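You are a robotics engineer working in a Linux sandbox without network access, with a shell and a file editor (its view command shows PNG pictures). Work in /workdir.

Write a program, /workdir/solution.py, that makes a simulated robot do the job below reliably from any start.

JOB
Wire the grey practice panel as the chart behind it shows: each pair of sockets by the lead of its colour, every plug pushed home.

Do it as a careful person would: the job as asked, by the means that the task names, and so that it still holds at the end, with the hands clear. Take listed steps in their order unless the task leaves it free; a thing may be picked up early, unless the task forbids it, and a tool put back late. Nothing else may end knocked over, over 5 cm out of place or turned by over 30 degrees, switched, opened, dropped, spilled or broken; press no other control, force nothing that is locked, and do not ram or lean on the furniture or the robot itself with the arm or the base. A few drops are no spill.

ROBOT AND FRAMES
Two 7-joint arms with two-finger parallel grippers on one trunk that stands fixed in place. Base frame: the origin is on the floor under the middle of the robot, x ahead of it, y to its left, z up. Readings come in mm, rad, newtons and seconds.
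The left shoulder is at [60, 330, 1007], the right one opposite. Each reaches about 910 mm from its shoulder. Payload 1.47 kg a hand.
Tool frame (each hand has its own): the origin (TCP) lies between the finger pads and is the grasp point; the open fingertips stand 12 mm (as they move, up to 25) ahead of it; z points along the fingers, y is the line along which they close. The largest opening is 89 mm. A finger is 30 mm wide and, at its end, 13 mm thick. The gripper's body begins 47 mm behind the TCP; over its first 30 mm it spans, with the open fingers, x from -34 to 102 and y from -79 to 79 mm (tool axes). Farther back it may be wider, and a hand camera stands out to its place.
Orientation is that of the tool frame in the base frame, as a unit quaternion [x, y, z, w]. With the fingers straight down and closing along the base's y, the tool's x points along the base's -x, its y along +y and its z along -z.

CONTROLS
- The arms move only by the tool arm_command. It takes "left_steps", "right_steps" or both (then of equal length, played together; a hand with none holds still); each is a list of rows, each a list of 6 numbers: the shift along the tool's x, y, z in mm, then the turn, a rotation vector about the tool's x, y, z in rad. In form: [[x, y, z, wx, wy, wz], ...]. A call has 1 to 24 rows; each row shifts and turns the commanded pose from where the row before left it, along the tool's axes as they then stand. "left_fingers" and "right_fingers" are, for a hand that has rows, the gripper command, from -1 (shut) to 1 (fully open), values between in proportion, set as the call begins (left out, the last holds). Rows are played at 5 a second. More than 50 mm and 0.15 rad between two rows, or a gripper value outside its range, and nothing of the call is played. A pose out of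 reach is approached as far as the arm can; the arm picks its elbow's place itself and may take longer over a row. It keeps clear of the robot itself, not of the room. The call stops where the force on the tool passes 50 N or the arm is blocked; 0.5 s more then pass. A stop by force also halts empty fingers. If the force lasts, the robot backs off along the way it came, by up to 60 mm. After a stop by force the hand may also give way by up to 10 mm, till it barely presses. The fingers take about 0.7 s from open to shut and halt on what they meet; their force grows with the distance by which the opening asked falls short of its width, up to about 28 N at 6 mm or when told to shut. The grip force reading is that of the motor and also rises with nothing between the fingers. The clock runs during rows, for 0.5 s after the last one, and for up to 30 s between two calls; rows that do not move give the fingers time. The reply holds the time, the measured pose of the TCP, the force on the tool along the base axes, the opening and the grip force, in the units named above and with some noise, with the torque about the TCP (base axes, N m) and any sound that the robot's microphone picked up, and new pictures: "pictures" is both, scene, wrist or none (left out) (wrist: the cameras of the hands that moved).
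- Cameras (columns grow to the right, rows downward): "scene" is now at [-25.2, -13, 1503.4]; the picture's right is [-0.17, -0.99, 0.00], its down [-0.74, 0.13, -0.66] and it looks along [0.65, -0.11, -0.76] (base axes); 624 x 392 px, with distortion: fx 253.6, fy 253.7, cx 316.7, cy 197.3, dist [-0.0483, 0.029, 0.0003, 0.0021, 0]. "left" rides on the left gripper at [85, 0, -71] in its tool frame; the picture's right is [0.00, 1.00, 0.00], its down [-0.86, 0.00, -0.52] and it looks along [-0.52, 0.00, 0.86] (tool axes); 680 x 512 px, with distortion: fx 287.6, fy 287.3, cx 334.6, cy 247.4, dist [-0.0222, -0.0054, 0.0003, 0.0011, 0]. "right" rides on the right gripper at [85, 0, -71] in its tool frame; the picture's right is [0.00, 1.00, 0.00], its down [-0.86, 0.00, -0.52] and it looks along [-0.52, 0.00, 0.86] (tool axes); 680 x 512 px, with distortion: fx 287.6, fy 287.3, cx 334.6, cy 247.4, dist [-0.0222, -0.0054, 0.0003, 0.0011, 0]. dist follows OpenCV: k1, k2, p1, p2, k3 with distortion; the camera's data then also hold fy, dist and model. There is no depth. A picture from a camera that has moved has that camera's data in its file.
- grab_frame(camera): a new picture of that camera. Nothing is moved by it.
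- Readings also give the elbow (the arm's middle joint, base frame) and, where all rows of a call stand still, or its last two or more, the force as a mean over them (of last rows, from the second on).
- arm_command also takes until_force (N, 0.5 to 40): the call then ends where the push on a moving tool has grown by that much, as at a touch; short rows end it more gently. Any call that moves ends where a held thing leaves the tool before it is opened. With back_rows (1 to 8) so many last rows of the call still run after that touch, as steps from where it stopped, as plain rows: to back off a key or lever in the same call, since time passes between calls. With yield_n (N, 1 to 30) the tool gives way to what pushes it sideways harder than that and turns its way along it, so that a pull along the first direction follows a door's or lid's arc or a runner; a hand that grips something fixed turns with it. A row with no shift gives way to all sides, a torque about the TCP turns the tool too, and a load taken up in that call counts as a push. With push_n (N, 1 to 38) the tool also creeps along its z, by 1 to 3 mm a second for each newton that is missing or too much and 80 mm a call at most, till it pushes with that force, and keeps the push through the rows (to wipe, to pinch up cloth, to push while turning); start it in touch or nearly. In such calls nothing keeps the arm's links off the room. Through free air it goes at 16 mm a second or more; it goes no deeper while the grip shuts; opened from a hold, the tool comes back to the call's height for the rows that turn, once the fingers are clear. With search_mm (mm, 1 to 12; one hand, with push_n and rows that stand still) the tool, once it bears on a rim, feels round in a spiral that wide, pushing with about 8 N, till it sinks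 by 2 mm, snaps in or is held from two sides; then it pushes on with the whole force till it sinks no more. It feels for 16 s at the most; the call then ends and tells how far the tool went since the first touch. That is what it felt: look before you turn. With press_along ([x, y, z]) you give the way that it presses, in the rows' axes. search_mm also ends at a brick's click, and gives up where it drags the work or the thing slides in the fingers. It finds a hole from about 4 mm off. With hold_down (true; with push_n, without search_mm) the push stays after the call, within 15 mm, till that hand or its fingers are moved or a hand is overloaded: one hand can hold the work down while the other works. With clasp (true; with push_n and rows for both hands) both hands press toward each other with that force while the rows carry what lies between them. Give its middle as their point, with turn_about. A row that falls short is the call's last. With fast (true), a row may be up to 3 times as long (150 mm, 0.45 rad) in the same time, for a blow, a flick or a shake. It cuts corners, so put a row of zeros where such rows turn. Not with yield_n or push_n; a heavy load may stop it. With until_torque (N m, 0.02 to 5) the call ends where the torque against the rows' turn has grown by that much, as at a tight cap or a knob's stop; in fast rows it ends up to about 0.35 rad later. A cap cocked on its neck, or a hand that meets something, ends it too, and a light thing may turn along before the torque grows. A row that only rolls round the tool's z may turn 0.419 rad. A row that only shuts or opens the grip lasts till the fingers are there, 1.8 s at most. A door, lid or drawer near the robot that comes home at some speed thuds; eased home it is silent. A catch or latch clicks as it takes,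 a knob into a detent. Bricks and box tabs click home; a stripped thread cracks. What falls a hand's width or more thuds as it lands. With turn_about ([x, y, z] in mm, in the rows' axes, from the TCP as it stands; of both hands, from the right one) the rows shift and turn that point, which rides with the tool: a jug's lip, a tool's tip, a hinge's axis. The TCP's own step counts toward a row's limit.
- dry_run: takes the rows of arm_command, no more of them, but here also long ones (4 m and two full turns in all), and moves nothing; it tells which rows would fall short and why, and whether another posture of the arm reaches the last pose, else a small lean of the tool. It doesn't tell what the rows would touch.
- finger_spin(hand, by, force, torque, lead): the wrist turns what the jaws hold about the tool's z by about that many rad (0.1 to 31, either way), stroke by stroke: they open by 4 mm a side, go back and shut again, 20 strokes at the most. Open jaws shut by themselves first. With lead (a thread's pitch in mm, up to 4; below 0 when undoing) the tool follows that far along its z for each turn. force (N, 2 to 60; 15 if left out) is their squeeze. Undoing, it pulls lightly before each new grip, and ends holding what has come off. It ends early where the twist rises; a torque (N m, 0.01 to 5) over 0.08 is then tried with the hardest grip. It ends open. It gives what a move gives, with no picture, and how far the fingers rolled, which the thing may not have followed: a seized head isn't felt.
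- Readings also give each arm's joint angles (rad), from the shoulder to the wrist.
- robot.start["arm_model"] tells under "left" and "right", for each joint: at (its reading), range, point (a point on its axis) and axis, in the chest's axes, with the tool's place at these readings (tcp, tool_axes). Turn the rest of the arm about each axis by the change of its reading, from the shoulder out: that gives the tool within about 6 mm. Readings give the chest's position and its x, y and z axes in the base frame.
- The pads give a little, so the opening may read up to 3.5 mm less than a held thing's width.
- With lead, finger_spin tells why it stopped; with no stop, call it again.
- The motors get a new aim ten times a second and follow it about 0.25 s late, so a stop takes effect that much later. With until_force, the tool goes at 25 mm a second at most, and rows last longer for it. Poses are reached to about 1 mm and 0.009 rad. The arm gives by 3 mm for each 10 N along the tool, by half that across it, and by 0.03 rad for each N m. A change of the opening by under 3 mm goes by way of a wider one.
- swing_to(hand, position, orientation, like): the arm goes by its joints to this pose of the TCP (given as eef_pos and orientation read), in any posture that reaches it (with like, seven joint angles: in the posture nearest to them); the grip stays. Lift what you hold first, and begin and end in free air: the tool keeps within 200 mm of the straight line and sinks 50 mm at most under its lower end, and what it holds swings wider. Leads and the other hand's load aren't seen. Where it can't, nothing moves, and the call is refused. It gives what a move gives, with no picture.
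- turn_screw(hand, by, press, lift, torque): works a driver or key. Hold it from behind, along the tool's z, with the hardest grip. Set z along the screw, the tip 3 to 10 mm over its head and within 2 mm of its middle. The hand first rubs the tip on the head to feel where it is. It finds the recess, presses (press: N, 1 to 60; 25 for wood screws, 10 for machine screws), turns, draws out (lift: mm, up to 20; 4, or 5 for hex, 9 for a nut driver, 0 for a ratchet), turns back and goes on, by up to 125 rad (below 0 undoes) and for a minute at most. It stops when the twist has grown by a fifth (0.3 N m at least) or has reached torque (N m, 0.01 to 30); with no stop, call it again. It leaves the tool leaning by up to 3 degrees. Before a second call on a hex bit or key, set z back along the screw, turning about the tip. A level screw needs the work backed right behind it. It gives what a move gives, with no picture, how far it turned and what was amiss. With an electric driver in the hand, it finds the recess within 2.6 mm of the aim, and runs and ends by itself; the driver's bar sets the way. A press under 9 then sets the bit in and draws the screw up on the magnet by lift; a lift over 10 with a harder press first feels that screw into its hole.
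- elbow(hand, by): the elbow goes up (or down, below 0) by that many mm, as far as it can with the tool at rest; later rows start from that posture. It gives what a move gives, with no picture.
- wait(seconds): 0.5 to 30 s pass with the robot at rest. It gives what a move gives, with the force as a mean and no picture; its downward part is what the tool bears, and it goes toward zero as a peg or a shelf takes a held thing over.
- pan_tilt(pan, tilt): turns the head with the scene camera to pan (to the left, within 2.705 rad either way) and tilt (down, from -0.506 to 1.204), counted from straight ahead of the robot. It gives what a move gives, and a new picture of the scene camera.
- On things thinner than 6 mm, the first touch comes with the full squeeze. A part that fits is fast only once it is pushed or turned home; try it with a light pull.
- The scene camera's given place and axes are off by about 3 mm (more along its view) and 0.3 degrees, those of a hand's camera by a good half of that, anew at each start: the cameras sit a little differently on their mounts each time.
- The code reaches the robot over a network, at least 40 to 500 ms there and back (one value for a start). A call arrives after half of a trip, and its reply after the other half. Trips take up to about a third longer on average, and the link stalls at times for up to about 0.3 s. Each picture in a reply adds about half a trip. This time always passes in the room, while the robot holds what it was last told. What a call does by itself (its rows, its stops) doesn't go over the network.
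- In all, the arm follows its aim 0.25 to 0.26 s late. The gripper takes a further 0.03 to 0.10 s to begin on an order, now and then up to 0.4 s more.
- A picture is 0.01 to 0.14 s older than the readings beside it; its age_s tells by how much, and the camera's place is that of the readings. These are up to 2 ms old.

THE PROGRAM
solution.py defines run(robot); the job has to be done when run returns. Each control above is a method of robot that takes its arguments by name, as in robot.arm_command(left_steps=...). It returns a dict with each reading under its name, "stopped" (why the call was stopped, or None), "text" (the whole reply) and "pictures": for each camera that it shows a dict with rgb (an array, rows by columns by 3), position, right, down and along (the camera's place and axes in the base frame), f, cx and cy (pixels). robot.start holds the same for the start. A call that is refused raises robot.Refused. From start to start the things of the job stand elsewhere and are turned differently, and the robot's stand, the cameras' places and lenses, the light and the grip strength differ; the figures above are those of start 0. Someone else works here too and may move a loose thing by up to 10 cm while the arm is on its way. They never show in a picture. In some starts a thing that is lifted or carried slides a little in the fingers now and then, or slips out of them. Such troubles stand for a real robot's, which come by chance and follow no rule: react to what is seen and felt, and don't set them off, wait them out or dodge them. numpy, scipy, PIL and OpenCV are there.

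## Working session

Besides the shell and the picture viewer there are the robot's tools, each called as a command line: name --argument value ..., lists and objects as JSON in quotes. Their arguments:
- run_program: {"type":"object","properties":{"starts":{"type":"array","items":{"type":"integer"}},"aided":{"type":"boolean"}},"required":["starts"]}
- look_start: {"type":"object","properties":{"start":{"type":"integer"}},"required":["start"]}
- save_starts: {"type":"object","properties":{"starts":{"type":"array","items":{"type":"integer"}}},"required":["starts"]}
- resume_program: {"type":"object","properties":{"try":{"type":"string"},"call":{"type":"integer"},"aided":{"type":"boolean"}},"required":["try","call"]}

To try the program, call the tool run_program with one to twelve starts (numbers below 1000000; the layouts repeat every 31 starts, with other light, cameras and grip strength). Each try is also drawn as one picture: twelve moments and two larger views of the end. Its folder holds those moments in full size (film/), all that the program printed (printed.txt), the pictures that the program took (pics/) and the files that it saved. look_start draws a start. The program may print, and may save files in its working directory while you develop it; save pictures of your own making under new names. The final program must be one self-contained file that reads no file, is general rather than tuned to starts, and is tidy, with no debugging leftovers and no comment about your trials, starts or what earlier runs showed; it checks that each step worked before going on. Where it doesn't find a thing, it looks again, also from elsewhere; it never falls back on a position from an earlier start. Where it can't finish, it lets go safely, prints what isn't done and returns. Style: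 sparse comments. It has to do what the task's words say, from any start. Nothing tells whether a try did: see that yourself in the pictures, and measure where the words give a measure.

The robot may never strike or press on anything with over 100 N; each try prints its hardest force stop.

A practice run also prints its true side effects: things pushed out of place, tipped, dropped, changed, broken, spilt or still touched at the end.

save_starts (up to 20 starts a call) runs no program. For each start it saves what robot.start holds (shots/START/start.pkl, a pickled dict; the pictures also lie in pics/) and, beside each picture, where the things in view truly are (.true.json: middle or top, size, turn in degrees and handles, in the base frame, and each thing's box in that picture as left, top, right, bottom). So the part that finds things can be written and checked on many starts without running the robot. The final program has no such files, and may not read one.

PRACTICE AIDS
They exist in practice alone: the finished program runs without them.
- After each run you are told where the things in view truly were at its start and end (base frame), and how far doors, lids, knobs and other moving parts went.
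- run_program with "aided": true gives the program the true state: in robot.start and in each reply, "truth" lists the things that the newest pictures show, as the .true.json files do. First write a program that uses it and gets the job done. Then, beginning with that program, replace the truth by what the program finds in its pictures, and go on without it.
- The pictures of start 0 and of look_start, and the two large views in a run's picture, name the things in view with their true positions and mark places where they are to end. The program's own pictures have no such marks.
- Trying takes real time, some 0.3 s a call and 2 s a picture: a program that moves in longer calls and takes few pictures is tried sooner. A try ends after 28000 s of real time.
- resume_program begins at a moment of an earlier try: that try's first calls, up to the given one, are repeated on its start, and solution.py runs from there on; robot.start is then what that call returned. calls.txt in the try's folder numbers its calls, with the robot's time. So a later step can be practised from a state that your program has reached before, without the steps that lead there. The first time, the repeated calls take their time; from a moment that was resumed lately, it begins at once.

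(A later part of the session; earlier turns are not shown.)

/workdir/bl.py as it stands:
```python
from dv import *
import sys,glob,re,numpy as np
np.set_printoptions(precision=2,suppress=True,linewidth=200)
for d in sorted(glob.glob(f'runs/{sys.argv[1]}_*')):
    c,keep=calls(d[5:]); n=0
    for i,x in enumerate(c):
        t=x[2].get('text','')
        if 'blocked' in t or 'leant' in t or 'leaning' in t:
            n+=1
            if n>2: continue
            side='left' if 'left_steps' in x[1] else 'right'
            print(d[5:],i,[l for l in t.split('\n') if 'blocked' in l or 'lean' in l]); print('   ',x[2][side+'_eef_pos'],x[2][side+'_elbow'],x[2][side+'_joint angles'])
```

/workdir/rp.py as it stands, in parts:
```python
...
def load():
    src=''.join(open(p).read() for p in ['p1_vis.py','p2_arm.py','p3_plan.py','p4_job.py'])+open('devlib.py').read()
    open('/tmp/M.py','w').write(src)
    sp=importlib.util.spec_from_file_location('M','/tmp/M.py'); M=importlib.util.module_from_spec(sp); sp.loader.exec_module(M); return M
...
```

```bash
cd /workdir && cat p1_vis.py | head -420
```

```text
"""Wires the practice panel as the chart behind it shows."""
import itertools

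import cv2
import numpy as np
from scipy.optimize import least_squares, minimize
from scipy.spatial import cKDTree
from scipy.spatial.transform import Rotation

# Lengths are in mm and angles in degrees.
HUES = {'red': (-20, 11), 'orange': (11, 40), 'yellow': (40, 80),
        'green': (90, 170), 'blue': (195, 260)}
COLOURS = list(HUES)
UP = np.array([0., 0., 1.])

TABLE = 740.
PITCH = 66.
ROWS = ((0., 30.), (65., 96.))      # each row's set-back and socket height
STEPS = (66., 134.)
HALF_WIDTH, DEPTH = 180., 130.
DISC = 9.5
SOCKETS = [(row, col) for row in (0, 1) for col in range(5)]

BARREL, FRONT, REAR, TAIL, PIN = 6.5, 13., -19., -29., 29.      # along the plug, from its middle
SEEN_FRONT, SEEN_REAR = 19.6, -20.6                             # where a held barrel's outline ends
CABLE, LENGTH = 1.75, 285.


def unit(v):
    return v / np.maximum(np.linalg.norm(v, axis=-1, keepdims=True), 1e-9)


def direction(heading, tilt=0.):
    a, b = np.broadcast_arrays(np.radians(heading), np.radians(tilt))
    return np.stack([np.cos(a) * np.cos(b), np.sin(a) * np.cos(b), np.sin(b)], -1)


def heading_of(v):
    return np.degrees(np.arctan2(v[..., 1], v[..., 0]))


def wrap(angle):
    return (angle + 180) % 360 - 180


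def grid(*axes):
    return np.stack(np.meshgrid(*axes, indexing='ij'), -1).reshape(-1, len(axes))


def bilinear(image, uv):
    h, w = image.shape
    u, v = np.clip(uv[..., 0], 0, w - 1.001), np.clip(uv[..., 1], 0, h - 1.001)
    i, j = v.astype(int), u.astype(int)
    a, b = v - i, u - j
    return ((image[i, j] * (1 - b) + image[i, j + 1] * b) * (1 - a)
            + (image[i + 1, j] * (1 - b) + image[i + 1, j + 1] * b) * a)


def grown(mask, radius):
    shape = cv2.getStructuringElement(cv2.MORPH_ELLIPSE, (2 * radius + 1,) * 2)
    return cv2.dilate(mask.astype(np.uint8), shape) > 0


def depth_inside(mask):
    return cv2.distanceTransform(mask.astype(np.uint8), cv2.DIST_L2, cv2.DIST_MASK_PRECISE)


class View:
    """A hand camera's picture, with its pixels sorted by lead colour."""

    def __init__(self, picture, tcp, axes, opening, mount=np.zeros(6)):
        self.given = (np.array(picture['position'], float),
                      np.array([picture['right'], picture['down'], picture['along']], float))
        self.focal = np.array([picture['f'], picture.get('fy', picture['f'])])
        self.middle = np.array([picture['cx'], picture['cy']])
        self.dist = np.array(picture.get('dist', np.zeros(5)), float)
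        self.tcp, self.tool = tcp, axes
        self.origin, self.axes = self.mounted(mount)
        rgb = np.asarray(picture['rgb'], np.float32)
        self.hidden = self.gripper_mask(rgb.shape[:2], opening)
        self.sort_colours(rgb)
        self.fields = {}

    def mounted(self, mount):
        """The camera's place and axes, given its mount's shift and turn in the tool frame."""
        turn = Rotation.from_rotvec(self.tool @ mount[3:], degrees=True).as_matrix()
        return self.given[0] + self.tool @ mount[:3], self.given[1] @ turn.T

    def gripper_mask(self, shape, opening):
        pad = grid((-15, 15), (0, 7), (-20, 25))
        finger = grid((-7, 7), (2, 14), (-20, 7))
        links = np.r_[grid((-8, 8), (4, 19), (-14, -12)), grid((-8, 8), (0, 32), (-40, -36))]
        mask = np.zeros(shape, np.uint8)
        for part, side in itertools.product((pad, finger, links), (-1, 1)):
            corners = ((part + [0, opening / 2, 0]) * [1, side, 1]) @ self.tool.T + self.tcp
            hull = cv2.convexHull(self.project(corners)[0].round().astype(np.int32))
            cv2.fillConvexPoly(mask, hull, 1)
        mask[int(self.middle[1] + .7 * self.focal[1]):] = 1
        mask[[0, -1]] = mask[:, [0, -1]] = 1
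        return grown(mask, 3)

    def sort_colours(self, rgb):
        lit = rgb[~self.hidden & (rgb.min(2) > 25) & (rgb.max(2) < 245)]
        rgb = cv2.GaussianBlur(rgb, (0, 0), .6) / np.median(lit / lit[:, 1:2], 0)
        hue, sat, value = cv2.split(cv2.cvtColor(rgb, cv2.COLOR_RGB2HSV))
        hue = np.where(hue > 330, hue - 360, hue)
        chroma = sat * value
        self.rgb, self.grey = rgb, rgb.mean(2)
        self.label = np.full(hue.shape, -1, np.int8)
        for k, (low, high) in enumerate(HUES.values()):
            own = (hue >= low) & (hue < high) & (sat > .22) & (chroma > 9)
            peak = cv2.dilate(np.where(own, sat, 0), np.ones((5, 5), np.uint8))
            own &= (peak > (.33 if COLOURS[k] == 'green' else .45)) & (sat > .55 * peak)
            _, blobs, stats, _ = cv2.connectedComponentsWithStats(own.astype(np.uint8))
            self.label[own & (stats[blobs, cv2.CC_STAT_AREA] >= 12)] = k
        self.coloured = grown(self.label >= 0, 1)
        shade = np.log(self.grey + 10)
        self.detail = np.clip(shade - cv2.GaussianBlur(shade, (0, 0), 2.5), -.15, .15)
        self.detail[grown(self.coloured | self.hidden, 2)] = 0

    def project(self, points):
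        q = (points - self.origin) @ self.axes.T
        depth = np.maximum(q[..., 2], 1.)
        x, y = np.clip(q[..., 0] / depth, -1.6, 1.6), np.clip(q[..., 1] / depth, -1.6, 1.6)
        k1, k2, p1, p2, k3 = self.dist
        r = x * x + y * y
        bent = np.stack([x * k + 2 * p1 * x * y + p2 * (r + 2 * x * x),
                         y * k + p1 * (r + 2 * y * y) + 2 * p2 * x * y], -1)
        return bent * self.focal + self.middle, depth

    def rays(self, uv):
        lens = np.diag([*self.focal, 1.])
        lens[:2, 2] = self.middle
        if not len(uv):
            return np.zeros((0, 3))
        flat = cv2.undistortPoints(np.array(uv, float).reshape(-1, 1, 2), lens, self.dist)
        return unit(np.c_[flat.reshape(-1, 2), np.ones(len(flat))] @ self.axes)

    def on_table(self, mask):
        """The pixels of a mask, and where their sight lines meet the table."""
        pixels = np.nonzero(mask)
        rays = self.rays(np.c_[pixels[1], pixels[0]])
        return pixels, self.origin + rays * (TABLE - self.origin[2]) / np.minimum(rays[:, 2:], -1e-3)

    def hide_tapes(self, tapes):
        yellowish = np.isin(self.label, [COLOURS.index('yellow'), COLOURS.index('orange')])
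        (rows, cols), spots = self.on_table(yellowish)
        for point, normal in tapes:
            on_tape = np.abs((spots - point) @ normal) < 7.5
            self.hidden[rows[on_tape], cols[on_tape]] = True
            self.label[rows[on_tape], cols[on_tape]] = -1

    def pixel(self, uv):
        h, w = self.label.shape
        return (np.clip(uv[..., 1] + .5, 0, h - 1).astype(int),
                np.clip(uv[..., 0] + .5, 0, w - 1).astype(int))

    def colours(self, points):
        uv = self.project(points)[0]
        return np.stack([bilinear(self.rgb[..., channel], uv) for channel in range(3)], -1)

    def field(self, k):
        """Signed distance to a colour's outline (inside positive), and where it cannot be told."""
        if k not in self.fields:
            own = self.label == k
            signed = np.where(own, depth_inside(own) - .5, .5 - depth_inside(~own))
            unsure = self.hidden | grown((self.label >= 0) & ~own, 1)
            self.fields[k] = signed, unsure
        return self.fields[k]


class Panel:
    """The panel's pose; its own axes run into the sockets, to the left and up from its front foot."""

    def __init__(self, x, y, z, heading):
        self.origin = np.array([x, y, z], float)
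        self.heading = heading
        self.axes = np.array([direction(heading), direction(heading + 90), UP])

    def world(self, points):
        return np.asarray(points, float) @ self.axes + self.origin

    def local(self, points):
        return (points - self.origin) @ self.axes.T

    def socket(self, socket):
        row, col = socket
        return self.world([ROWS[row][0], PITCH * (2 - col), ROWS[row][1]])

    def floor(self, points, margin=0.):
        """Height of the table or the panel under the points."""
        q = self.local(points)
        over = (np.abs(q[..., 1]) < HALF_WIDTH + margin) & (q[..., 0] < DEPTH + margin)
        height = np.where(q[..., 0] > ROWS[1][0] - margin, STEPS[1],
                          np.where(q[..., 0] > -margin, STEPS[0], 0))
        return TABLE + height * over


def disc_contrast(view, centres, heading):
    """How much each place looks like a dark socket on a light face."""
    angle = np.radians(np.arange(0, 360, 30))[:, None]
    ring = np.cos(angle) * direction(heading + 90) + np.sin(angle) * UP
    shades, known = [], True
    for radius in (DISC - 2.2, DISC + 3):
        pixel = view.pixel(view.project(centres[:, None] + radius * ring)[0])
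        shades.append(view.grey[pixel])
        known = known & ~view.hidden[pixel] & ~view.coloured[pixel]
    contrast = (shades[1] - shades[0]) / (shades[1] + shades[0] + 8)
    return np.where(known, np.clip(contrast, -.3, .3) - .12, 0).sum(1) / (12 * .18)


def search_panel(views, xs, ys, headings):
    """The best of all poses on a grid, by the sockets that they would explain."""
    step = xs[1] - xs[0]
    pad = int(2.4 * PITCH / step)
    wide_x = xs[0] + step * np.arange(-pad, len(xs) + pad)
    wide_y = ys[0] + step * np.arange(-pad, len(ys) + pad)
    maps = []
    for _, height in ROWS:
        centres = grid(wide_x, wide_y, [TABLE + height])
        score = sum(np.maximum(disc_contrast(view, centres, np.mean(headings)), 0) for view in views)
        maps.append(score.reshape(len(wide_x), len(wide_y)) / len(views))
    best = (0, None)
    for heading in headings:
        total = 0
        for socket in SOCKETS:
            x, y, _ = Panel(xs[0], ys[0], 0, heading).socket(socket)
            i, j = round((x - wide_x[0]) / step), round((y - wide_y[0]) / step)
            total = total + maps[socket[0]][i:i + len(xs), j:j + len(ys)]
        i, j = np.unravel_index(total.argmax(), total.shape)
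        if total[i, j] > best[0]:
            best = (total[i, j], Panel(xs[i], ys[j], TABLE, heading))
    return best


def socket_rims(view, panel):
    """Sight lines to the sockets' rims, in camera axes, and the rims' middles in panel axes."""
    radii = np.linspace(DISC - 2.6, DISC + 3.4, 13)
    angle = np.radians(np.arange(0, 360, 15))[:, None]
    spokes = np.c_[0 * angle, np.cos(angle), np.sin(angle)]
    seats = panel.local(np.array([panel.socket(socket) for socket in SOCKETS]))
    uv = view.project(panel.world(seats[:, None, None] + spokes[:, None] * radii[:, None]))[0]
    shade = bilinear(view.grey, uv)
    dark, light = shade[..., :2].min(-1), shade[..., -2:].mean(-1)
    good = ~(view.hidden | view.coloured)[view.pixel(uv)].any(-1) & (light > 1.5 * dark + 4)
    share = np.clip((light[..., None] - shade) / np.maximum(light - dark, 1)[..., None], 0, 1)
    edge = radii[0] - .25 + .5 * share.sum(-1)
    rims = panel.world(seats[:, None] + spokes * edge[..., None])[good]
    return (rims - view.origin) @ view.axes.T, seats[np.nonzero(good)[0]]


def rim_misfit(origin, axes, panel, lines, seats, radius):
    eye = panel.local(origin) - seats
    ray = lines @ axes @ panel.axes.T
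    return np.linalg.norm(eye - ray * (eye[:, :1] / ray[:, :1]), axis=1) - radius


def fit_panel(views, panel, lift=4.):
    """Refines a pose on the sockets' rims; also tells how many rim points agree with it."""
    prior = pose = np.r_[panel.origin[:2], TABLE, panel.heading, DISC]
    for _ in range(3):
        rims = [socket_rims(view, Panel(*pose[:4])) for view in views]

        def misfit(p):
            return np.concatenate([rim_misfit(view.origin, view.axes, Panel(*p[:4]), *rim, p[4])
                                   for view, rim in zip(views, rims)]
                                  + [(p - prior) * [.1, .1, lift, .2, 2]])

        fit = least_squares(misfit, pose, loss='soft_l1', f_scale=.4)
        pose = fit.x
    return Panel(*pose[:4]), int((np.abs(fit.fun[:-5]) < 1).sum())


def fit_mount(views, panel):
    """How a camera really sits on its hand, from views of the panel at different hand turns."""
    rims = [socket_rims(view, fit_panel([view], panel, lift=.3)[0]) for view in views]

    def misfit(p):
        trial = Panel(*p[:2], TABLE, p[2])
        return np.concatenate([rim_misfit(*view.mounted(p[4:]), trial, *rim, p[3])
                               for view, rim in zip(views, rims)] + [p[4:7] / 1.5, p[7:] / .15])

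    start = np.r_[panel.origin[:2], panel.heading, DISC, np.zeros(6)]
    fit = least_squares(misfit, least_squares(misfit, start).x, loss='soft_l1', f_scale=.4)
    return fit.x[4:], Panel(*fit.x[:2], TABLE, fit.x[2]), float(np.median(np.abs(fit.fun)))


class Markings:
    """The print and the edges on the panel's tops, by which it is followed when plugs hide its sockets."""
    STEP = 1.5

    def __init__(self, views, panel):
        self.pattern = self.shown(views, panel, self.places(0))
        strong = np.abs(self.pattern) > np.quantile(np.abs(self.pattern), .8)
        self.spots, self.shades = self.places(0)[strong], self.pattern[strong]

    def places(self, margin):
        xs = self.STEP * np.arange(-3 - margin, 40 + margin)
        ys = self.STEP * np.arange(-117 - margin, 118 + margin)
        return np.stack([grid(back + xs, ys, [height]).reshape(len(xs), len(ys), 3)
                         for (back, _), height in zip(ROWS, STEPS)], 2)

    @staticmethod
    def shown(views, panel, places):
        points = panel.world(places)
        return np.mean([bilinear(view.detail, view.project(points)[0]) for view in views], 0).astype(np.float32)

    def likeness(self, views, panel):
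        shades = self.shown(views, panel, self.spots)
        return float(unit(shades) @ unit(self.shades * (shades != 0)))

    def follow(self, views, panel):
        def moved(p):
            return Panel(*panel.world([p[0], p[1], 0]), panel.heading + p[2] / 2)

        fit = minimize(lambda p: -self.likeness(views, moved(p)), np.zeros(3), method='Nelder-Mead',
                       options={'initial_simplex': np.r_[np.zeros((1, 3)), np.eye(3)], 'xatol': .1})
        return -fit.fun, moved(fit.x)

    def search(self, views, panel, margin=100):
        found, places = [], self.places(margin)
        for turn in np.arange(-39, 40, 1.5):
            turned = Panel(*panel.origin, panel.heading + turn)
            match = cv2.matchTemplate(self.shown(views, turned, places), self.pattern, cv2.TM_CCORR)
            shift = self.STEP * (np.array(np.unravel_index(match.argmax(), match.shape)) - margin)
            found.append((match.max(), Panel(*turned.world([*shift, 0]), turned.heading)))
        return self.follow(views, max(found, key=lambda match: match[0])[1])


def read_chart(view):
    """Each colour's lower and upper socket, from the chart's two rows of five dots."""
    dots, colours = [], []
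    for k in range(len(COLOURS)):
        inside = depth_inside((view.label == k) & ~view.hidden)
        cores = (inside >= 2.2) & (inside > .75 * cv2.dilate(inside, np.ones((9, 9), np.uint8)))
        _, _, stats, middles = cv2.connectedComponentsWithStats(cores.astype(np.uint8))
        small = middles[1:][stats[1:, cv2.CC_STAT_AREA] < 80]
        dots += list(small)
        colours += [k] * len(small)
    if len(dots) < 10:
        return None
    rays, colours = view.rays(dots), np.array(colours)
    flat = rays[:, 1:] / rays[:, :1]
    tree, rows = cKDTree(flat), []
    for a, b in itertools.permutations(range(len(flat)), 2):
        span = flat[a] - flat[b]
        if .25 < span[0] < 1.6 and abs(span[1]) < .15 * span[0]:
            off, row = tree.query(np.linspace(flat[a], flat[b], 5))
            if off.max() < .035 * span[0] and len(set(colours[row])) == 5:
                rows.append((off.max() / span[0], row))
    rows.sort(key=lambda found: found[0])
    for (_, lower), (_, upper) in itertools.permutations(rows, 2):
        rise = flat[upper] - flat[lower]
        width = flat[lower[0], 0] - flat[lower[4], 0]
        if (rise[:, 1] > .12 * width).all() and (np.abs(rise[:, 0]) < .15 * width).all():
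            return {k: ((0, list(colours[lower]).index(k)), (1, list(colours[upper]).index(k)))
                    for k in range(len(COLOURS))}
    return None


def find_tapes(views, panel):
    """The yellow lines on the table left and right of the panel, each as a point and its outward normal."""
    spots = np.concatenate([view.on_table(view.label == COLOURS.index('yellow'))[1] for view in views])
    local, tapes = panel.local(spots), []
    for side in (-1, 1):
        near = (np.abs(local[:, 1] - side * 330) < 170) & (np.abs(local[:, 0] + 50) < 220)
        best = (70, None)
        for heading in np.arange(-8, 8.1, .4):
            normal = direction(heading + 90)
            cells = np.unique(np.c_[spots[near] @ normal // 4, local[near, 0] // 4], axis=0)
            places, counts = np.unique(cells[:, 0], return_counts=True)
            counts = np.convolve(counts, [.5, 1, .5])[1:-1] if len(counts) else counts
            if len(counts) and counts.max() > best[0]:
                across = spots[near] @ normal
                on_line = np.abs(across - 4 * places[counts.argmax()] - 2) < 8
                best = (counts.max(), (normal * across[on_line].mean(), side * normal))
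        if best[1]:
            tapes.append(best[1])
    return tapes


def outline_samples():
    """Rows of: place along the plug, across it, round its rim, past its end; distance from its outline."""
    rows = [(s, 0, 0, 0, 3) for s in (9, 0, -9, -17)] + [(-34, 0, 0, 0, CABLE), (FRONT, 0, BARREL, 6, -3)]
    rows += [(REAR, side * 7.5, -2, -5, -3) for side in (-1, 1)]
    for off in (-1.2, 1.2):
        for side in (-1, 1):
            rows += [(s, side * (BARREL + off), 0, 0, -off) for s in (11, 4, -3, -10, -17)]
            rows.append((-27, side * (3 + off), 0, 0, -off))
        rows += [(FRONT, b, np.sqrt(BARREL ** 2 - b ** 2), off, -off) for b in (-3.5, 0, 3.5)]
    return np.array(rows, float).T


OUTLINE = outline_samples()


def outline_misfit(view, k, centre, axis, count=None):
    """Misfit of plugs' outlines to a colour's outline, and which of the samples can be judged."""
    along, across, rim, past, expected = OUTLINE[:, :count]
    sight = unit(centre - view.origin)
    side = unit(np.cross(axis, sight))
    ahead = np.cross(sight, side)
    facing = np.abs((axis * sight).sum(-1, keepdims=True))
    length = np.sqrt(1 - np.minimum(facing ** 2, 1))
    round_rim = np.cross(axis, side)
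    round_rim = round_rim * np.sign((round_rim * ahead).sum(-1, keepdims=True))
    basis = np.stack([axis, side, round_rim, ahead], -2)
    uv, depth = view.project(centre[..., None, :] + OUTLINE[:4, :count].T @ basis)

    # Seen from its end, the barrel covers some of what is behind it.
    cap = facing * np.sqrt(np.maximum(BARREL ** 2 - across ** 2, 0))
    covered = np.minimum(BARREL - np.abs(across), (along - REAR) * length + rim * facing + past + cap)
    expected = np.where(along <= REAR, np.clip(covered, expected, 3), expected)

    signed, unsure = view.field(k)
    distance = np.clip((bilinear(signed, uv) - .1) * depth / view.focal[0], -3, 3)
    return (distance - expected) * np.minimum(280 / depth, 1), ~unsure[view.pixel(uv)]
```

```bash
cd /workdir && sed -n 420,660p p1_vis.py; cat devlib.py build.py
```

```text
def outline_score(views, k, centre, axis, count=None, slack=2.5):
    """From 1 for a plug that fits every outline down to -1; unseen parts count for little."""
    total = weight = 0
    for view in views:
        misfit, known = outline_misfit(view, k, centre, axis, count)
        total = total + (known * (1 - 2 * np.minimum(misfit ** 2 / slack, 1))).sum(-1)
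        weight = weight + (.25 + .75 * known).sum(-1)
    return total / weight


class Plug:
    def __init__(self, colour, centre, axis, score=0.):
        self.colour, self.centre, self.axis, self.score = colour, centre, axis, score
        self.heading = float(heading_of(axis))
        self.tilt = float(np.degrees(np.arcsin(axis[2])))

    def merit(self):
        return self.score - .004 * abs(self.tilt)

    def at(self, along):
        return self.centre + np.multiply.outer(along, self.axis)

    def distance(self, points, back=TAIL):
        along = np.clip((points - self.centre) @ self.axis, back, FRONT)
        return np.linalg.norm(points - self.at(along), axis=-1)

    def refitted(self, views, hold=(.05,) * 5):
        """The pose that best fits the views; hold weighs moves ahead, aside and up, then turn and tilt."""
        left = direction(self.heading + 90)
        frame = np.array([self.axis, left, np.cross(self.axis, left)])

        def pose(p):
            return self.centre + p[..., :3] @ frame, unit(self.axis + p[..., 3:] @ frame[1:] / 20)

        def misfit(p):
            parts = [np.multiply(*outline_misfit(view, self.colour, *pose(p))) for view in views]
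            return np.concatenate(parts, -1)

        p, stiffness = np.zeros(5), np.diag(np.square(hold))
        for _ in range(15):
            here, *near = misfit(p + np.r_[np.zeros((1, 5)), .3 * np.eye(5), -.3 * np.eye(5)])
            slopes = np.clip((np.array(near[:5]) - near[5:]) / .6, -2.5, 2.5)
            weighted = slopes / (1 + (here / .9) ** 2)
            step = np.linalg.solve(weighted @ slopes.T + stiffness + .2 * np.eye(5),
                                   weighted @ here + stiffness @ p)
            p = p - np.clip(step, -2, 2)
            if np.abs(step).max() < .03:
                break
        centre, axis = pose(p)
        return Plug(self.colour, centre, axis, float(outline_score(views, self.colour, centre, axis)))


def held_plug(view, centre, axes):
    """How far a plug between the fingers has slipped ahead and aside, and how far its pin has risen."""
    along, across = np.arange(-46, 36, .25), np.arange(-10, 10.1, .25)
    rgb = view.colours(centre + grid(-along, across, [0]).reshape(len(along), -1, 3) @ axes.T)
    core = np.ix_(np.abs(along + 8) < 8, np.abs(across) < 4)
    colour = rgb[core].mean((0, 1))
    strength = rgb @ unit(colour - colour.mean()) / (rgb.mean(-1) + 6)
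    inside = np.clip(4 * strength / max(np.median(strength[core]), .3) - 1.5, 0, 1)
    widths = .25 * inside.sum(1)
    barrel = np.median(widths[core[0]])
    if not 10 < barrel < 17:
        return None
    front = along[(widths < 6) & (along > -8)].min(initial=99)
    rear = along[(widths < barrel - 3) & (along < -8)].max(initial=-99)
    nose = inside[np.abs(along - front + 8) < 4].sum(0)

    # The camera looks at it from behind, so a plug that points up looks longer.
    longer = front - rear - (SEEN_FRONT - SEEN_REAR)
    if not -5.5 < rear - SEEN_REAR < 8 or abs(longer) > 7:
        return None
    return rear - SEEN_REAR, nose @ across / nose.sum(), 1.5 * (longer - np.clip(longer, -.4, .4))


def dark_band(view, panel, socket, k, aside):
    """How much wider the dark band between a plug's front and its socket's rim looks than it should."""
    ahead, middle = panel.axes[0], panel.socket(socket)
    sight = unit(middle - view.origin)
    side = unit(np.cross(ahead, sight))
    top = np.cross(side, ahead) * -np.sign(np.cross(side, ahead) @ sight)
    barrel, disc = np.sqrt(np.square([BARREL, DISC]) - aside ** 2)
    due = (disc - barrel) * (sight @ ahead) / -(sight @ top)
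    along = np.arange(-10, min(due, 9) + 6, .25)
    line = middle + aside * side + barrel * top + np.outer(along, ahead)
    uv = view.project(line)[0]
    if due > 7 or view.hidden[view.pixel(uv)].any() or view.label[view.pixel(uv[0])] != k:
        return None
    rgb = view.colours(line)
    colour = rgb[:12].mean(0)
    tint = colour - colour.mean()
    plug = rgb @ tint / (tint @ tint)
    rest = rgb - np.outer(plug, colour)
    face = rest.mean(1) / max(rest[-6:].mean(), 1) * (plug < .7)
    if plug[-8:].max() > .2 or rest.std(1).max() > .25 * tint.std():
        return None
    return float(.25 * (1 - np.clip(2 * plug - .5, 0, 1) - np.clip(2.5 * face - 1, 0, 1)).sum() - due)


def follow_cable(points, plug):
    """Places along the cable that leaves a plug, each with the way to it."""
    here, onward, way, places = plug.at(TAIL), -plug.axis, 0., []
    while way < LENGTH:
        ahead = (points - here) @ onward
        aside = np.linalg.norm((points - here - np.outer(ahead, onward)) * [1, 1, .7], axis=1)
        cost = np.where((ahead > 6) & (ahead < 50) & (aside < 4 + .5 * ahead), ahead + 3 * aside, np.inf)
        if not np.isfinite(cost).any():
            break
        step = points[np.linalg.norm(points - points[cost.argmin()], axis=1) < 4].mean(0) - here
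        here, onward, way = here + step, unit(unit(step) + .3 * onward), way + np.linalg.norm(step)
        places.append((way, here))
    return places


def half_course(points, plug):
    """A lead's line from a plug to its middle; where it is lost from sight, it is taken to run straight on."""
    places = [(0, plug.at(FRONT)), (0, plug.at(TAIL))]
    places += [(way, place) for way, place in follow_cable(points, plug) if way < LENGTH / 2 - 3]
    (_, before), (way, last) = places[-2:]
    middle = last + unit(last - before) * [1, 1, 0] * max(LENGTH / 2 - 15 - way, .5)
    return np.array([place for _, place in places] + [middle])


def largest_piece(view, k, place, radius):
    """The area of the largest unbroken patch of a colour about a place."""
    uv, depth = view.project(place)
    near = np.zeros(view.label.shape, np.uint8)
    cv2.circle(near, tuple(uv.round().astype(int).tolist()), round(radius * view.focal[0] / depth), 1, -1)
    stats = cv2.connectedComponentsWithStats(near * (view.label == k), connectivity=4)[2]
    return stats[1:, cv2.CC_STAT_AREA].max(initial=0)


def crossings(course, other):
    """Where two lines cross as seen from above, in order along the first."""
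    steps, other_steps = np.diff(course, axis=0), np.diff(other, axis=0)
    gaps = other[:-1] - course[:-1, None]
    turn = np.cross(steps[:, None], other_steps)[..., 2] + 1e-9
    s, t = np.cross(gaps, other_steps)[..., 2] / turn, np.cross(gaps, steps[:, None])[..., 2] / turn
    return [course[i] + s[i, j] * steps[i] for i, j in np.argwhere((s >= 0) & (s < 1) & (t >= 0) & (t < 1))]


def behind_panel(view, panel, points):
    on_the_way = points + np.array([12, 25, 45, 70, 100])[:, None, None] * unit(view.origin - points)
    return (on_the_way[..., 2] < panel.floor(on_the_way, -3)).any(0)


def ridge(view, k):
    """Pixels on the middle lines of a colour's patches, with the patches' half widths."""
    inside = cv2.GaussianBlur(np.maximum(view.field(k)[0], 0), (0, 0), .8)
    found = []
    for axis in (0, 1):
        before, after = np.roll(inside, 1, axis), np.roll(inside, -1, axis)
        bend = 2 * inside - before - after
        rows, cols = np.nonzero((inside >= before) & (inside > after) & (bend > .15)
                                & (view.label == k) & ~view.hidden)
        uv = np.c_[cols, rows].astype(float)
        uv[:, 1 - axis] += ((after - before) / 2)[rows, cols] / bend[rows, cols]
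        found.append(np.c_[uv, inside[rows, cols]][(rows + cols) % 2 == 0])
    found = np.concatenate(found)
    return found[:, :2], found[:, 2]


def trace_lead(views, panel, k, within):
    """Points on a lead's middle line that the views agree on, and its radius at each."""
    heights = np.arange(TABLE + 1, TABLE + 150, 1.)
    points, radii = [np.zeros((0, 3))], [np.zeros(0)]
    for view in views:
        uv, half = ridge(view, k)
        rays = view.rays(uv)
        rays, half = rays[rays[:, 2] < -.2], half[rays[:, 2] < -.2]
        trial = view.origin + rays[:, None] * ((heights - view.origin[2]) / rays[:, 2:])[..., None]
        radius = half[:, None] * ((trial - view.origin) @ view.axes[2]) / view.focal[0]
        allowed = (heights > panel.floor(trial)) & within(trial) & (radius < 11)
        score, matches = -.008 * (trial[..., 2] - TABLE), 0
        for other in views:
            if other is not view:
                uv, depth = other.project(trial)
                signed, unsure = other.field(k)
                inside = bilinear(signed, uv)
                known = ~unsure[other.pixel(uv)]
                low = allowed & known & (heights < TABLE + 20) & (inside < -.5)
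                known[low] = ~behind_panel(other, panel, trial[low])
                allowed &= ~known | (inside > -.8)
                matches = matches + known
                score = score + known * (1 + np.minimum(inside * depth / other.focal[0], radius + 1))
        score = np.where(allowed & (matches > 0), score, -9)
        rows = np.nonzero(score.max(1, initial=-9) > 0)[0]
        best = score[rows].argmax(1)
        points.append(trial[rows, best])
        radii.append(radius[rows, best])
    points, radii = np.concatenate(points), np.concatenate(radii)
    if len(points) < 12:
        return points[:0], radii[:0]
    apart, near = cKDTree(points).query(points, 12)
    close = (apart < 5)[..., None]
    keep = close.sum((1, 2)) >= 4
    return ((points[near] * close).sum(1) / close.sum(1))[keep], radii[keep]


def plug_near(views, panel, k, seed):
    """The plug that best explains the outlines about a point; one lying flat is the likelier."""
    views = [view for view in views if not behind_panel(view, panel, seed[None])[0]]
    if len(views) < 2:
        return None
    turns = grid(np.arange(0, 360, 12.), [-70, -45, -25, -10, 0, 10, 25, 45, 70], np.arange(-15, 10, 4.))
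    axes = direction(turns[:, 0], turns[:, 1])
    centres = seed - turns[:, 2:] * axes
    rough = outline_score(views, k, centres, axes, count=8, slack=12)
    fits = []
    for group in (turns[:, 1] == 0, turns[:, 1] != 0):
        likely = np.argsort(-rough - 9 * group)[:60]
        best = likely[outline_score(views, k, centres[likely], axes[likely], slack=8).argmax()]
        hold = (.05, .05, .05, .05, 1.5 if turns[best, 1] == 0 else .05)
        fits.append(Plug(k, centres[best], axes[best]).refitted(views, hold))
        if fits[0].score > .8:
            break
    return max(fits, key=Plug.merit)


def find_plugs(views, panel, k, points, radii, known):
    """A colour's plugs other than the known ones, tried wherever its lead is as thick as a plug."""
    rank = np.where(radii > 3.4, 9 - np.abs(radii - BARREL), 0) * (len(known) < 2)
    for plug in known:
        rank[plug.distance(points) < 9] = 0
    plugs = []
    for _ in range(8):
        if not rank.any():
            break
        seed = points[rank.argmax()]
        rank[np.linalg.norm(points - seed, axis=1) < 12] = 0
        plug = plug_near(views, panel, k, seed)
        if plug and plug.merit() > .35 and plug.centre[2] > TABLE + 3:
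            plugs.append(plug)
            if plug.merit() > .6:
                rank[plug.distance(points) < 11] = 0
    distinct = list(known)
    for plug in sorted(plugs, key=Plug.merit, reverse=True):
        if all(other.distance(plug.centre) > 9 for other in distinct):
            distinct.append(plug)
    return distinct[len(known):2]


import pickle, time as _time
class Dev:
    def __init__(s): s.calls=[]; s.lines=[]; s.npic=0; s.keep=[]; s.t=0
    def note(s,*a):
        with np.printoptions(precision=1,suppress=True):
            s.lines.append(f'[{len(s.calls)} t{s.t:.0f} p{s.npic}] '+' '.join(f'{x:.2f}' if isinstance(x,float) else str(x) for x in a))
    def pic(s): s.npic+=1
    def store(s,kind,**k): s.keep.append((kind,len(s.calls),s.npic,k))
    def moved(s,h,goal,r,options):
        p=h.pose; extra=[l for l in r['text'].split('\n') if not l.startswith(('left','right','chest','head','time_s'))]
        s.note('  mv',h.side[0],goal.point,'%.0f'%goal.yaw,'err',p.point-goal.point,'%.1f'%(p.yaw-goal.yaw),'F',np.array(r.get(h.side+'_mean force',r[h.side+'_ft_force'])),'w',r[h.side+'_grip_width'],options or '',(r['stopped'] or '')[:70],str(extra)[:150] if extra else '')
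    def dangle(s,h,k):
        r=h.robot.pan_tilt(pan=float(np.arctan2(h.pose.point[1],h.pose.point[0]+25)),tilt=.9)
        s.note('  dangle',[(t['name'][0],(np.array(t['centre'])-h.pose.point).round().tolist(),t.get('tilt')) for t in r.get('truth') or [] if t['name']==COLOURS[k]+' plug' or ('plug' in t['name'] and t['centre'][2]>850)])
    def save(s):
        open('notes.txt','w').write('\n'.join(s.lines)+'\n'); pickle.dump((s.calls,s.keep),open('log.pkl','wb'))
dev=Dev()
class Proxy:
    def __init__(s,r): s._r=r; s.start=r.start; s.Refused=r.Refused; dev.keep.append(('start',0,0,{k:v for k,v in r.start.items() if k!='pictures'}))
    def __getattr__(s,n):
        def f(**k):
            r=getattr(s._r,n)(**k); dev.t=r.get('time_s',dev.t)
            dev.calls.append((n,k,{a:b for a,b in r.items() if a!='pictures'})); return r
        return f
_run=run
def run(robot):
    import traceback
    try: _run(Proxy(robot))
    except Exception:
        dev.note(traceback.format_exc()); print(traceback.format_exc())
    finally: dev.save()
import sys,re
parts=['p1_vis.py','p2_arm.py']+[a for a in sys.argv[1:] if a.endswith('.py')]
if len(parts)==2: parts+=['p3_plan.py','p4_job.py']
s=''.join(open(p).read() for p in parts)
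if 'final' in sys.argv: s=''.join(l for l in s.splitlines(True) if not l.rstrip().endswith('#D'))
else: s+=open('devlib.py').read()
open('solution.py','w').write(s)
compile(s,'solution.py','exec'); print(len(s.splitlines()),'lines')
```

```bash
cd /workdir && python3 bl.py 016 | cut -c1-260; cat nt.sh; ls runs 2>/dev/null | tail -3; ls -d */ | tr '\n' ' '
```

```text
016_start31 399 ['the left forearm leant on something, up to 23 N', 'stopped in row 7 (left hand): the arm was blocked (forearm on something outside); the commanded pose is now the measured one']
    [331.7, 375.8, 1029.2] [-54.1, 539.4, 1187.2] [-2.206, 1.058, 2.461, 2.429, -0.593, 1.632, -2.021]
016_start31 453 ['the left forearm leant on something, up to 40 N', 'stopped in row 1 (left hand): the arm was blocked (forearm on something outside); the commanded pose is now the measured one']
    [332.0, 377.6, 1028.7] [-45.4, 552.5, 1175.4] [-2.154, 1.098, 2.442, 2.426, -0.63, 1.665, -1.974]
016_start43 366 ['the left forearm leant on something, up to 28 N', 'stopped in row 7 (left hand): the arm was blocked (forearm on something outside); the commanded pose is now the measured one']
    [332.4, 373.2, 1026.8] [-46.2, 541.4, 1183.5] [-2.192, 1.061, 2.452, 2.433, -0.597, 1.63, -2.016]
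#!/bin/bash
# nt.sh run p0 p1 [all]
awk -v a=$2 -v b=$3 '{split($3,q,/[p\]]/); if (q[2]+0>=a && q[2]+0<=b) print}' runs/$1/notes.txt | grep -v -e ' dry .* every row' -e likeness | sed -e "s/{'until_force': \([0-9.]*\)}/uf\1/" -e 's/stopped in row \([0-9]*\) ([a-z]* hand): the force on the tool changed.*/STOP r\1/' -e 's/  */ /g' -e 's/ t[0-9]* p/ p/' | (if [ -z "$4" ]; then awk '!/ mv / || /STOP|stopped|heard/'; else cat; fi) | cut -c1-230
016_start50
016_start60
017_start34
old012/ old014/ pics/ runs/ shots/ start0/ v/ 
```

```bash
cd /workdir && ./nt.sh 016_start31 10 36 | cut -c1-230
```

```text
[29 p10] elbow left 482.30 1224.10 [-95.2, 329.6, 1264.0] [-0.035, -0.719, -0.103, 2.47, -0.072, 1.393, -2.63]
[35 p13] SURVEY [ 706. -151.7 740. ] 0.20 seated 
[35 p13] loose r(-71,119,6.7 h-21 t0 0.92) r(-84,88,6.7 h-20 t-1 0.91) o(-77,-71,5.8 h9 t0 0.95) o(-83,-37,5.9 h10 t0 0.94) y(-80,2,5.7 h11 t0 0.92) y(-87,36,6.0 h11 t0 0.92) g(-86,-188,5.8 h2 t0 0.92) g(-88,-153,5.8 h2 t0 0.89) b
[35 p13] order yrogb [('r', 119, {'b': 2.6}), ('r', 88, {'b': 0.6}), ('b', 227, {'r': 2.6}), ('b', 196, {'r': 2.6})]
[36 p13] MOVE yellow (0, 1) right direct plug 0.05 [-96.1 34.7 6.5] yaw 12 [(-173, 2), (-127, -159), (-136, 37)]
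[39 p14] closer [-0.1 0.1 0. ] turn 0.03 pitch 0.00 cost 0.00 0.00 entry [0. 0. 0.] exit [0. 0. 1.] z 766.00 0.91
[45 p14] width 12.90
[45 p14] side [0. 0. 0.] reach 18.81
[58 p15] hold [ 1.1 -0.8 0. ] rims 75 [ 0. -0.8 0. ]
[60 p15] mv r [632.2 -85.9 789.8] 0 err [-13.8 -0.2 -0.9] -0.1 F [-2.8 -2.6 -1.7] w 12.90 13.00 STOP r15
[60 p15] push -0.22 [23.2 -0.1 -0.9]
[69 p18] SURVEY [ 705.9 -151.1 740. ] 0.23 seated 01:0.2/-0.6/0.79
[69 p18] loose r(-71,118,6.9 h-21 t0 0.92) r(-84,87,6.7 h-21 t0 0.91) o(-83,-38,5.9 h9 t0 0.94) o(-77,-72,6.0 h9 t0 0.93) y(-184,-132,6.2 h-97 t0 0.88) g(-88,-154,5.5 h2 t0 0.88) g(-86,-189,5.5 h3 t0 0.87) b(-76,196,6.1 h28 t0 0.8
[69 p18] order yrogb [('r', 118, {'b': 2.6}), ('r', 87, {'b': 0.6}), ('o', -38, {'y': 0.6}), ('o', -72, {'y': 0.6}), ('b', 196, {'r': 2.6}), ('b', 226, {'r': 2.6})]
[70 p18] dry right right hand would fall short: row 2, 3, 4, 5, 6, 7, 8 (row 2: joint 7 at its end (1 is at the shoulder); short by 45.0 mm and 0.541 rad; another postur
[71 p18] dry right right hand would fall short: row 2, 3, 4, 5, 6 (row 2: joint 7 at its end (1 is at the shoulder); short by 45.0 mm and 0.541 rad; another posture of t
[72 p18] dry right right hand would fall short: row 2, 3, 4, 5, 6 (row 2: joint 7 at its end (1 is at the shoulder); short by 43.0 mm and 0.541 rad; another posture of t
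[75 p18] MOVE yellow (1, 4) left shift cable 1.66 [-177.3 -71.6 4.8] yaw 87 []
[78 p19] closer [-0.4 1.5 0.6] turn 0.58 pitch 0.00 cost 0.04 0.13 entry [0. 0. 0.] exit [0. 0. 1.] z 765.30 None
[82 p19] mv l [ 463.6 -222.3 765.3] 87 err [-0.1 -0.8 3.3] 0.0 F [-0.6 1.1 4.5] w 20.10 uf4.0 STOP r4
[83 p19] width 2.90
[83 p19] spot [-167.3 22.7 0. ] 87.25
[96 p22] SURVEY [ 704.3 -152.2 740. ] 0.18 seated 01:0.1/-0.6/0.73
[96 p22] loose r(-71,120,6.0 h-22 t0 0.94) o(-84,-73,5.5 h9 t0 0.94) o(-84,-37,5.9 h13 t0 0.93) y(-170,-37,5.8 h-91 t0 0.88) g(-87,-153,5.4 h1 t0 0.92) g(-85,-188,4.7 h3 t0 0.89) b(-93,228,5.9 h26 t-1 0.93) b(-77,197,6.2 h28 t-1 0
[96 p22] order ybrog [('r', 120, {'b': 0.6})]
[99 p22] dry right right hand would fall short: row 1, 2, 3, 4, 5, 6, 7, 8 (row 1: joint 2, 7 at its end (1 is at the shoulder); short by 4.0 mm and 0.017 rad; another p
[100 p22] dry right right hand would fall short: row 1, 2, 3, 4, 5 (row 1: joint 2, 7 at its end (1 is at the shoulder); short by 4.0 mm and 0.017 rad; another posture of
[101 p22] MOVE yellow (1, 4) left shift cable 1.51 [-170.6 11.3 4.2] yaw 93 []
[104 p23] closer [-0.6 13. -1.7] turn 0.97 pitch 0.00 cost 0.03 0.04 entry [0. 0. 0.] exit [0. 0. 1.] z 765.30 None
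[108 p23] width 2.60
[108 p23] spot [-129.7 23.6 0. ] 93.40
[121 p26] SURVEY [ 704.5 -152.5 740. ] 0.20 seated 01:0.1/-0.3/0.70
[121 p26] loose r(-72,120,6.6 h-21 t0 0.94) r(-84,89,6.5 h-24 t0 0.68) o(-84,-72,5.6 h10 t0 0.94) o(-83,-42,6.0 h12 t0 0.94) y(-134,-37,7.7 h-69 t0 0.89) g(-85,-188,4.7 h1 t0 0.90) g(-87,-153,5.0 h1 t0 0.90) b(-93,228,6.4 h26 t0 0
[121 p26] order yrogb [('r', 120, {'b': 2.6}), ('r', 89, {'b': 0.6}), ('b', 228, {'r': 2.6}), ('b', 197, {'r': 2.6})]
[124 p26] dry right right hand would fall short: row 1, 2, 3, 4, 5, 6 (row 1: joint 2, 7 at its end (1 is at the shoulder); short by 124.0 mm and 0.262 rad; another postu
[125 p26] dry right right hand would fall short: row 1, 2, 3, 4 (row 1: joint 2, 7 at its end (1 is at the shoulder); short by 124.0 mm and 0.262 rad; another posture of 
[126 p26] MOVE yellow (1, 4) left shift plug 1.44 [-137.2 -29.3 6.5] yaw -69 []
[129 p27] closer [ 0.1 -0.1 0. ] turn -0.08 pitch 0.00 cost 0.12 0.00 entry [0. 0. 0.] exit [-25. -0. 1.] z 766.00 0.90
[133 p27] width 12.80
[133 p27] spot [-153.8 24. 0. ] 0.15
[147 p30] SURVEY [ 704.5 -152.3 740. ] 0.24 seated 01:0.2/-0.1/0.62
[147 p30] loose r(-71,120,6.4 h-22 t0 0.94) r(-84,89,6.8 h-23 t0 0.73) o(-83,-41,6.2 h11 t0 0.94) o(-84,-72,5.7 h10 t0 0.93) y(-143,8,6.0 h-16 t0 0.93) g(-86,-188,5.0 h2 t0 0.91) g(-88,-153,5.5 h1 t0 0.90) b(-76,197,6.4 h28 t0 0.9
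[147 p30] order yrogb [('r', 120, {'y': 0.3, 'b': 2.6}), ('r', 89, {'y': 0.3, 'b': 0.6}), ('b', 197, {'r': 2.6}), ('b', 228, {'r': 2.6})]
[149 p30] elbow left 505.10 1100.20 [88.3, 351.0, 1304.1] [-2.03, 0.166, 2.505, 2.103, -0.103, 1.176, -2.011]
[151 p30] elbow left 497.90 1208.60 [-95.6, 387.9, 1251.1] [-2.887, 0.763, 2.826, 2.463, -0.22, 1.417, -2.473]
[152 p30] MOVE yellow (1, 4) right direct plug 0.08 [-151.8 10.9 6.5] yaw -16 []
[155 p31] closer [0.2 0. 0. ] turn 0.05 pitch 0.00 cost 0.00 0.00 entry [0. 0. 0.] exit [0. 0. 1.] z 766.00 0.90
[158 p31] width 12.80
[158 p31] side [0. 0. 0.] reach 19.90
[166 p32] hold [ 1.1 -0.3 -0.5] rims 122 [1.6 0. 0. ]
[168 p32] mv r [ 698.1 -284. 857.4] 0 err [-13.9 -0.2 -1.2] -0.2 F [-2.1 -0.2 -0.9] w 12.80 13.00 STOP r15
[168 p32] push -0.14 [23.1 -0.2 -1.2]
[177 p35] SURVEY [ 705.8 -152.2 740. ] 0.12 seated 01:0.0/-0.1/0.74 14:0.3/-0.6/0.78
[177 p35] loose r(-72,120,6.3 h-22 t0 0.93) r(-84,89,6.4 h-23 t0 0.93) o(-84,-73,6.1 h10 t0 0.95) o(-83,-42,6.3 h11 t0 0.91) g(-88,-153,6.2 h1 t0 0.89) g(-86,-188,5.5 h2 t0 0.89) b(-77,197,6.0 h28 t0 0.94) b(-93,228,5.8 h25 t0 0.9
[177 p35] order rogb [('r', 120, {'b': 2.6}), ('r', 89, {'b': 0.6}), ('b', 197, {'r': 2.6}), ('b', 228, {'r': 2.6})]
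[178 p35] dry right right hand would fall short: row 1, 2, 3, 4, 5, 6, 7, 11, 12 (row 1: joint 7 at its end (1 is at the shoulder); short by 40.0 mm and 0.314 rad; anothe
[179 p35] dry right right hand would fall short: row 1, 2, 3, 4 (row 1: joint 7 at its end (1 is at the shoulder); short by 55.0 mm and 0.332 rad; another posture of the 
[180 p35] dry right right hand would fall short: row 1, 2, 3, 4 (row 1: joint 7 at its end (1 is at the shoulder); short by 40.0 mm and 0.314 rad; another posture of the 
[183 p35] MOVE red (0, 0) left shift plug 1.20 [-80. 123.6 6.5] yaw -22 []
[186 p36] closer [-0.6 -0.1 0. ] turn 0.06 pitch 0.00 cost 0.00 0.00 entry [0. 0. 0.] exit [0. 0. 1.] z 766.00 0.88
[190 p36] width 12.50
[190 p36] spot [-155.3 59.4 0. ] 0.15
```

```bash
cd /workdir && cat > jt.py <<'E'
import sys,pickle,numpy as np
from scipy.spatial.transform import Rotation as R
run=sys.argv[1]; side=sys.argv[2]; a,b=int(sys.argv[3]),int(sys.argv[4])
calls,keep=pickle.load(open(f'runs/{run}/log.pkl','rb'))
last=None
for i,(n,k,r) in enumerate(calls):
    if a<=i<=b and side+'_joint angles' in r:
        j=r[side+'_joint angles']
        if last is None or np.abs(np.array(j)-last).max()>.25:
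            ax=R.from_quat(r[side+'_orientation']).as_matrix()
            yaw=np.degrees(np.arctan2(ax[1,1],ax[0,1]))-90
            print(i+1,n[:5],np.round(r[side+'_eef_pos']),round((yaw+180)%360-180),np.round(r[side+'_elbow']),np.round(j,2))
            last=np.array(j)
if len(sys.argv)>5:
    m=keep[0][3]['arm_model']
    import pprint; pprint.pprint(m)
E
python3 jt.py 016_start31 right 0 200 m
```

```text
1 arm_c [ 430. -316. 1062.] 0 [  30. -178. 1262.] [-1.11 -0.65  0.85  2.11  0.47  1.51  2.73]
4 arm_c [419.  -1. 971.] 0 [ 28. -47. 925.] [-1.32 -1.98  0.82  2.11  1.64  2.06  3.06]
8 arm_c [ 482. -253.  961.] 28 [ 109.  -39. 1056.] [-1.59 -1.5   1.05  2.31  1.41  1.82  1.88]
10 arm_c [ 581. -154.  960.] 0 [ 194.  -69. 1071.] [-1.88 -1.42  1.19  1.61  1.39  1.94  2.73]
12 arm_c [ 570. -152.  882.] 0 [ 134.  -44. 1009.] [-1.65 -1.62  1.27  1.95  1.58  1.71  2.69]
15 arm_c [ 449. -266.  986.] -35 [ 138.  -48. 1058.] [-1.69 -1.49  0.98  2.14  1.16  2.    2.95]
16 arm_c [ 330. -380. 1029.] -35 [ 140.  -58. 1093.] [-1.73 -1.4   0.74  2.37  0.82  1.97  2.57]
30 arm_c [ 425. -253.  960.] 0 [  51.  -33. 1014.] [-1.4  -1.65  0.97  2.48  1.31  1.81  2.39]
32 arm_c [424. -56. 961.] 0 [ 15. -38. 959.] [-1.27 -1.84  0.94  2.18  1.5   1.98  2.9 ]
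34 arm_c [ 594. -151.  960.] 0 [ 240. -106. 1078.] [-2.08 -1.39  1.22  1.31  1.42  2.12  2.81]
37 arm_c [ 545. -118.  930.] 11 [ 154.  -48. 1033.] [-1.74 -1.56  1.15  1.75  1.48  1.98  2.57]
40 arm_c [ 546. -120.  784.] 12 [133. -43. 976.] [-1.64 -1.7   1.43  1.89  1.65  1.75  2.57]
48 arm_c [ 467. -150.  890.] 12 [  78.  -34. 1022.] [-1.47 -1.58  1.22  2.13  1.39  1.88  2.45]
49 arm_c [ 466. -149. 1111.] 11 [ 123.  -71. 1141.] [-1.66 -1.21  0.92  1.64  1.09  2.14  2.52]
51 arm_c [ 513. -313. 1112.] 0 [ 200. -121. 1166.] [-1.99 -1.1   1.    1.61  1.01  2.05  2.41]
53 arm_c [ 505. -111.  887.] 0 [ 102.  -35. 1028.] [-1.54 -1.55  1.26  1.95  1.43  1.85  2.77]
54 arm_c [594. -88. 859.] 0 [ 176.  -57. 1030.] [-1.81 -1.52  1.36  1.58  1.52  1.78  2.88]
64 arm_c [ 426. -133.  960.] 0 [-1.000e+00 -4.000e+01  1.007e+03] [-1.21 -1.67  1.02  2.34  1.36  1.8   2.72]
66 arm_c [ 427. -334.  961.] 0 [  94.  -37. 1058.] [-1.54 -1.49  0.98  2.51  1.25  1.7   2.18]
68 arm_c [ 596. -231.  960.] 0 [ 248. -122. 1113.] [-2.11 -1.24  1.37  1.41  1.19  1.97  2.66]
73 arm_c [ 463. -306.  994.] -35 [ 157.  -60. 1084.] [-1.76 -1.39  1.02  2.1   1.11  1.93  2.9 ]
74 arm_c [ 329. -378. 1029.] -35 [ 130.  -58. 1101.] [-1.7  -1.38  0.74  2.37  0.8   1.95  2.59]
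153 arm_c [ 487. -142.  930.] -16 [ 102.  -38. 1043.] [-1.55 -1.51  1.16  1.99  1.34  1.92  2.97]
156 arm_c [ 488. -142.  783.] -16 [ 82. -36. 980.] [-1.46 -1.68  1.46  2.13  1.6   1.72  2.98]
161 arm_c [ 660. -283.  879.] 0 [ 274. -127. 1053.] [-2.2  -1.44  1.39  1.48  1.46  1.76  2.57]
172 arm_c [ 425. -195.  961.] 0 [  20.  -36. 1010.] [-1.29 -1.66  0.99  2.43  1.33  1.8   2.55]
174 arm_c [422.   7. 959.] 0 [ 17. -39. 959.] [-1.28 -1.84  0.93  2.04  1.57  2.    3.06]
176 arm_c [595. -92. 962.] 0 [ 240. -106. 1082.] [-2.08 -1.36  1.24  1.17  1.47  2.13  2.96]
181 arm_c [ 464. -233.  995.] -35 [ 154.  -50. 1042.] [-1.75 -1.57  0.93  2.04  1.25  2.13  3.01]
182 arm_c [ 330. -380. 1032.] -35 [ 162.  -57. 1078.] [-1.81 -1.47  0.73  2.35  0.84  2.04  2.5 ]
{'left': {'at': [0.75241,
                 -0.19775,
                 -0.08482,
                 1.69018,
                 -0.01745,
                 1.64829,
                 -2.47278],
          'axis': [[0.0, 0.0, -1.0],
                   [0.6834, 0.73, 0.0],
                   [0.1434, -0.1342, -0.9805],
                   [0.6203, 0.7842, -0.0167],
                   [-0.7828, 0.6175, -0.0774],
                   [0.6193, 0.7851, 0.0007],
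                   [-0.0005, -0.0005, 1.0]],
          'point': [[60.0, 330.0, 0.0],
                    [60.0, 330.0, 0.0],
                    [18.0, 369.3, 287.3],
                    [58.5, 337.5, 297.6],
                    [322.7, 130.8, 401.3],
                    [322.7, 130.8, 401.3],
                    [382.4, 83.7, 304.4]],
          'range': [[-3.05433, 3.05433],
                    [-2.02458, 2.05949],
                    [-3.05433, 3.05433],
                    [-0.05236, 3.15905],
                    [-3.05433, 3.05433],
                    [-1.65806, 3.10669],
                    [-3.05433, 3.05433]],
          'slides': [False, False, False, False, False, False, False],
          'tcp': [382.5, 83.8, 154.6],
          'tool_axes': [[-1.0, -0.0009, -0.0005],
                        [-0.0009, 1.0, 0.0005],
                        [0.0005, 0.0005, -1.0]]},
 'right': {'at': [-1.11404,
                  -0.64804,
                  0.84579,
                  2.10731,
                  0.46967,
                  1.50727,
                  2.7276],
           'axis': [[0.0, 0.0, 1.0],
                    [0.8975, 0.4411, 0.0],
                    [-0.2663, 0.5418, 0.7972],
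                    [0.332, 0.828, -0.4518],
                    [0.9139, -0.401, -0.0633],
                    [0.4018, 0.9157, -0.0001],
                    [0.0, -0.0001, -1.0]],
           'point': [[60.0, -330.0, 0.0],
                     [60.0, -330.0, 0.0],
                     [-18.0, -171.3, 233.6],
                     [29.5, -178.8, 254.6],
                     [360.6, -285.8, 301.9],
                     [360.6, -285.8, 301.9],
                     [430.2, -316.3, 204.9]],
           'range': [[-3.05433, 3.05433],
                     [-2.02458, 2.05949],
                     [-3.05433, 3.05433],
                     [-0.05236, 3.15905],
                     [-3.05433, 3.05433],
                     [-1.65806, 3.10669],
                     [-3.05433, 3.05433]],
           'slides': [False, False, False, False, False, False, False],
           'tcp': [430.2, -316.4, 55.1],
           'tool_axes': [[-1.0, -0.0005, 0.0],
                         [-0.0005, 1.0, -0.0001],
                         [0.0, -0.0001, -1.0]]}}
```

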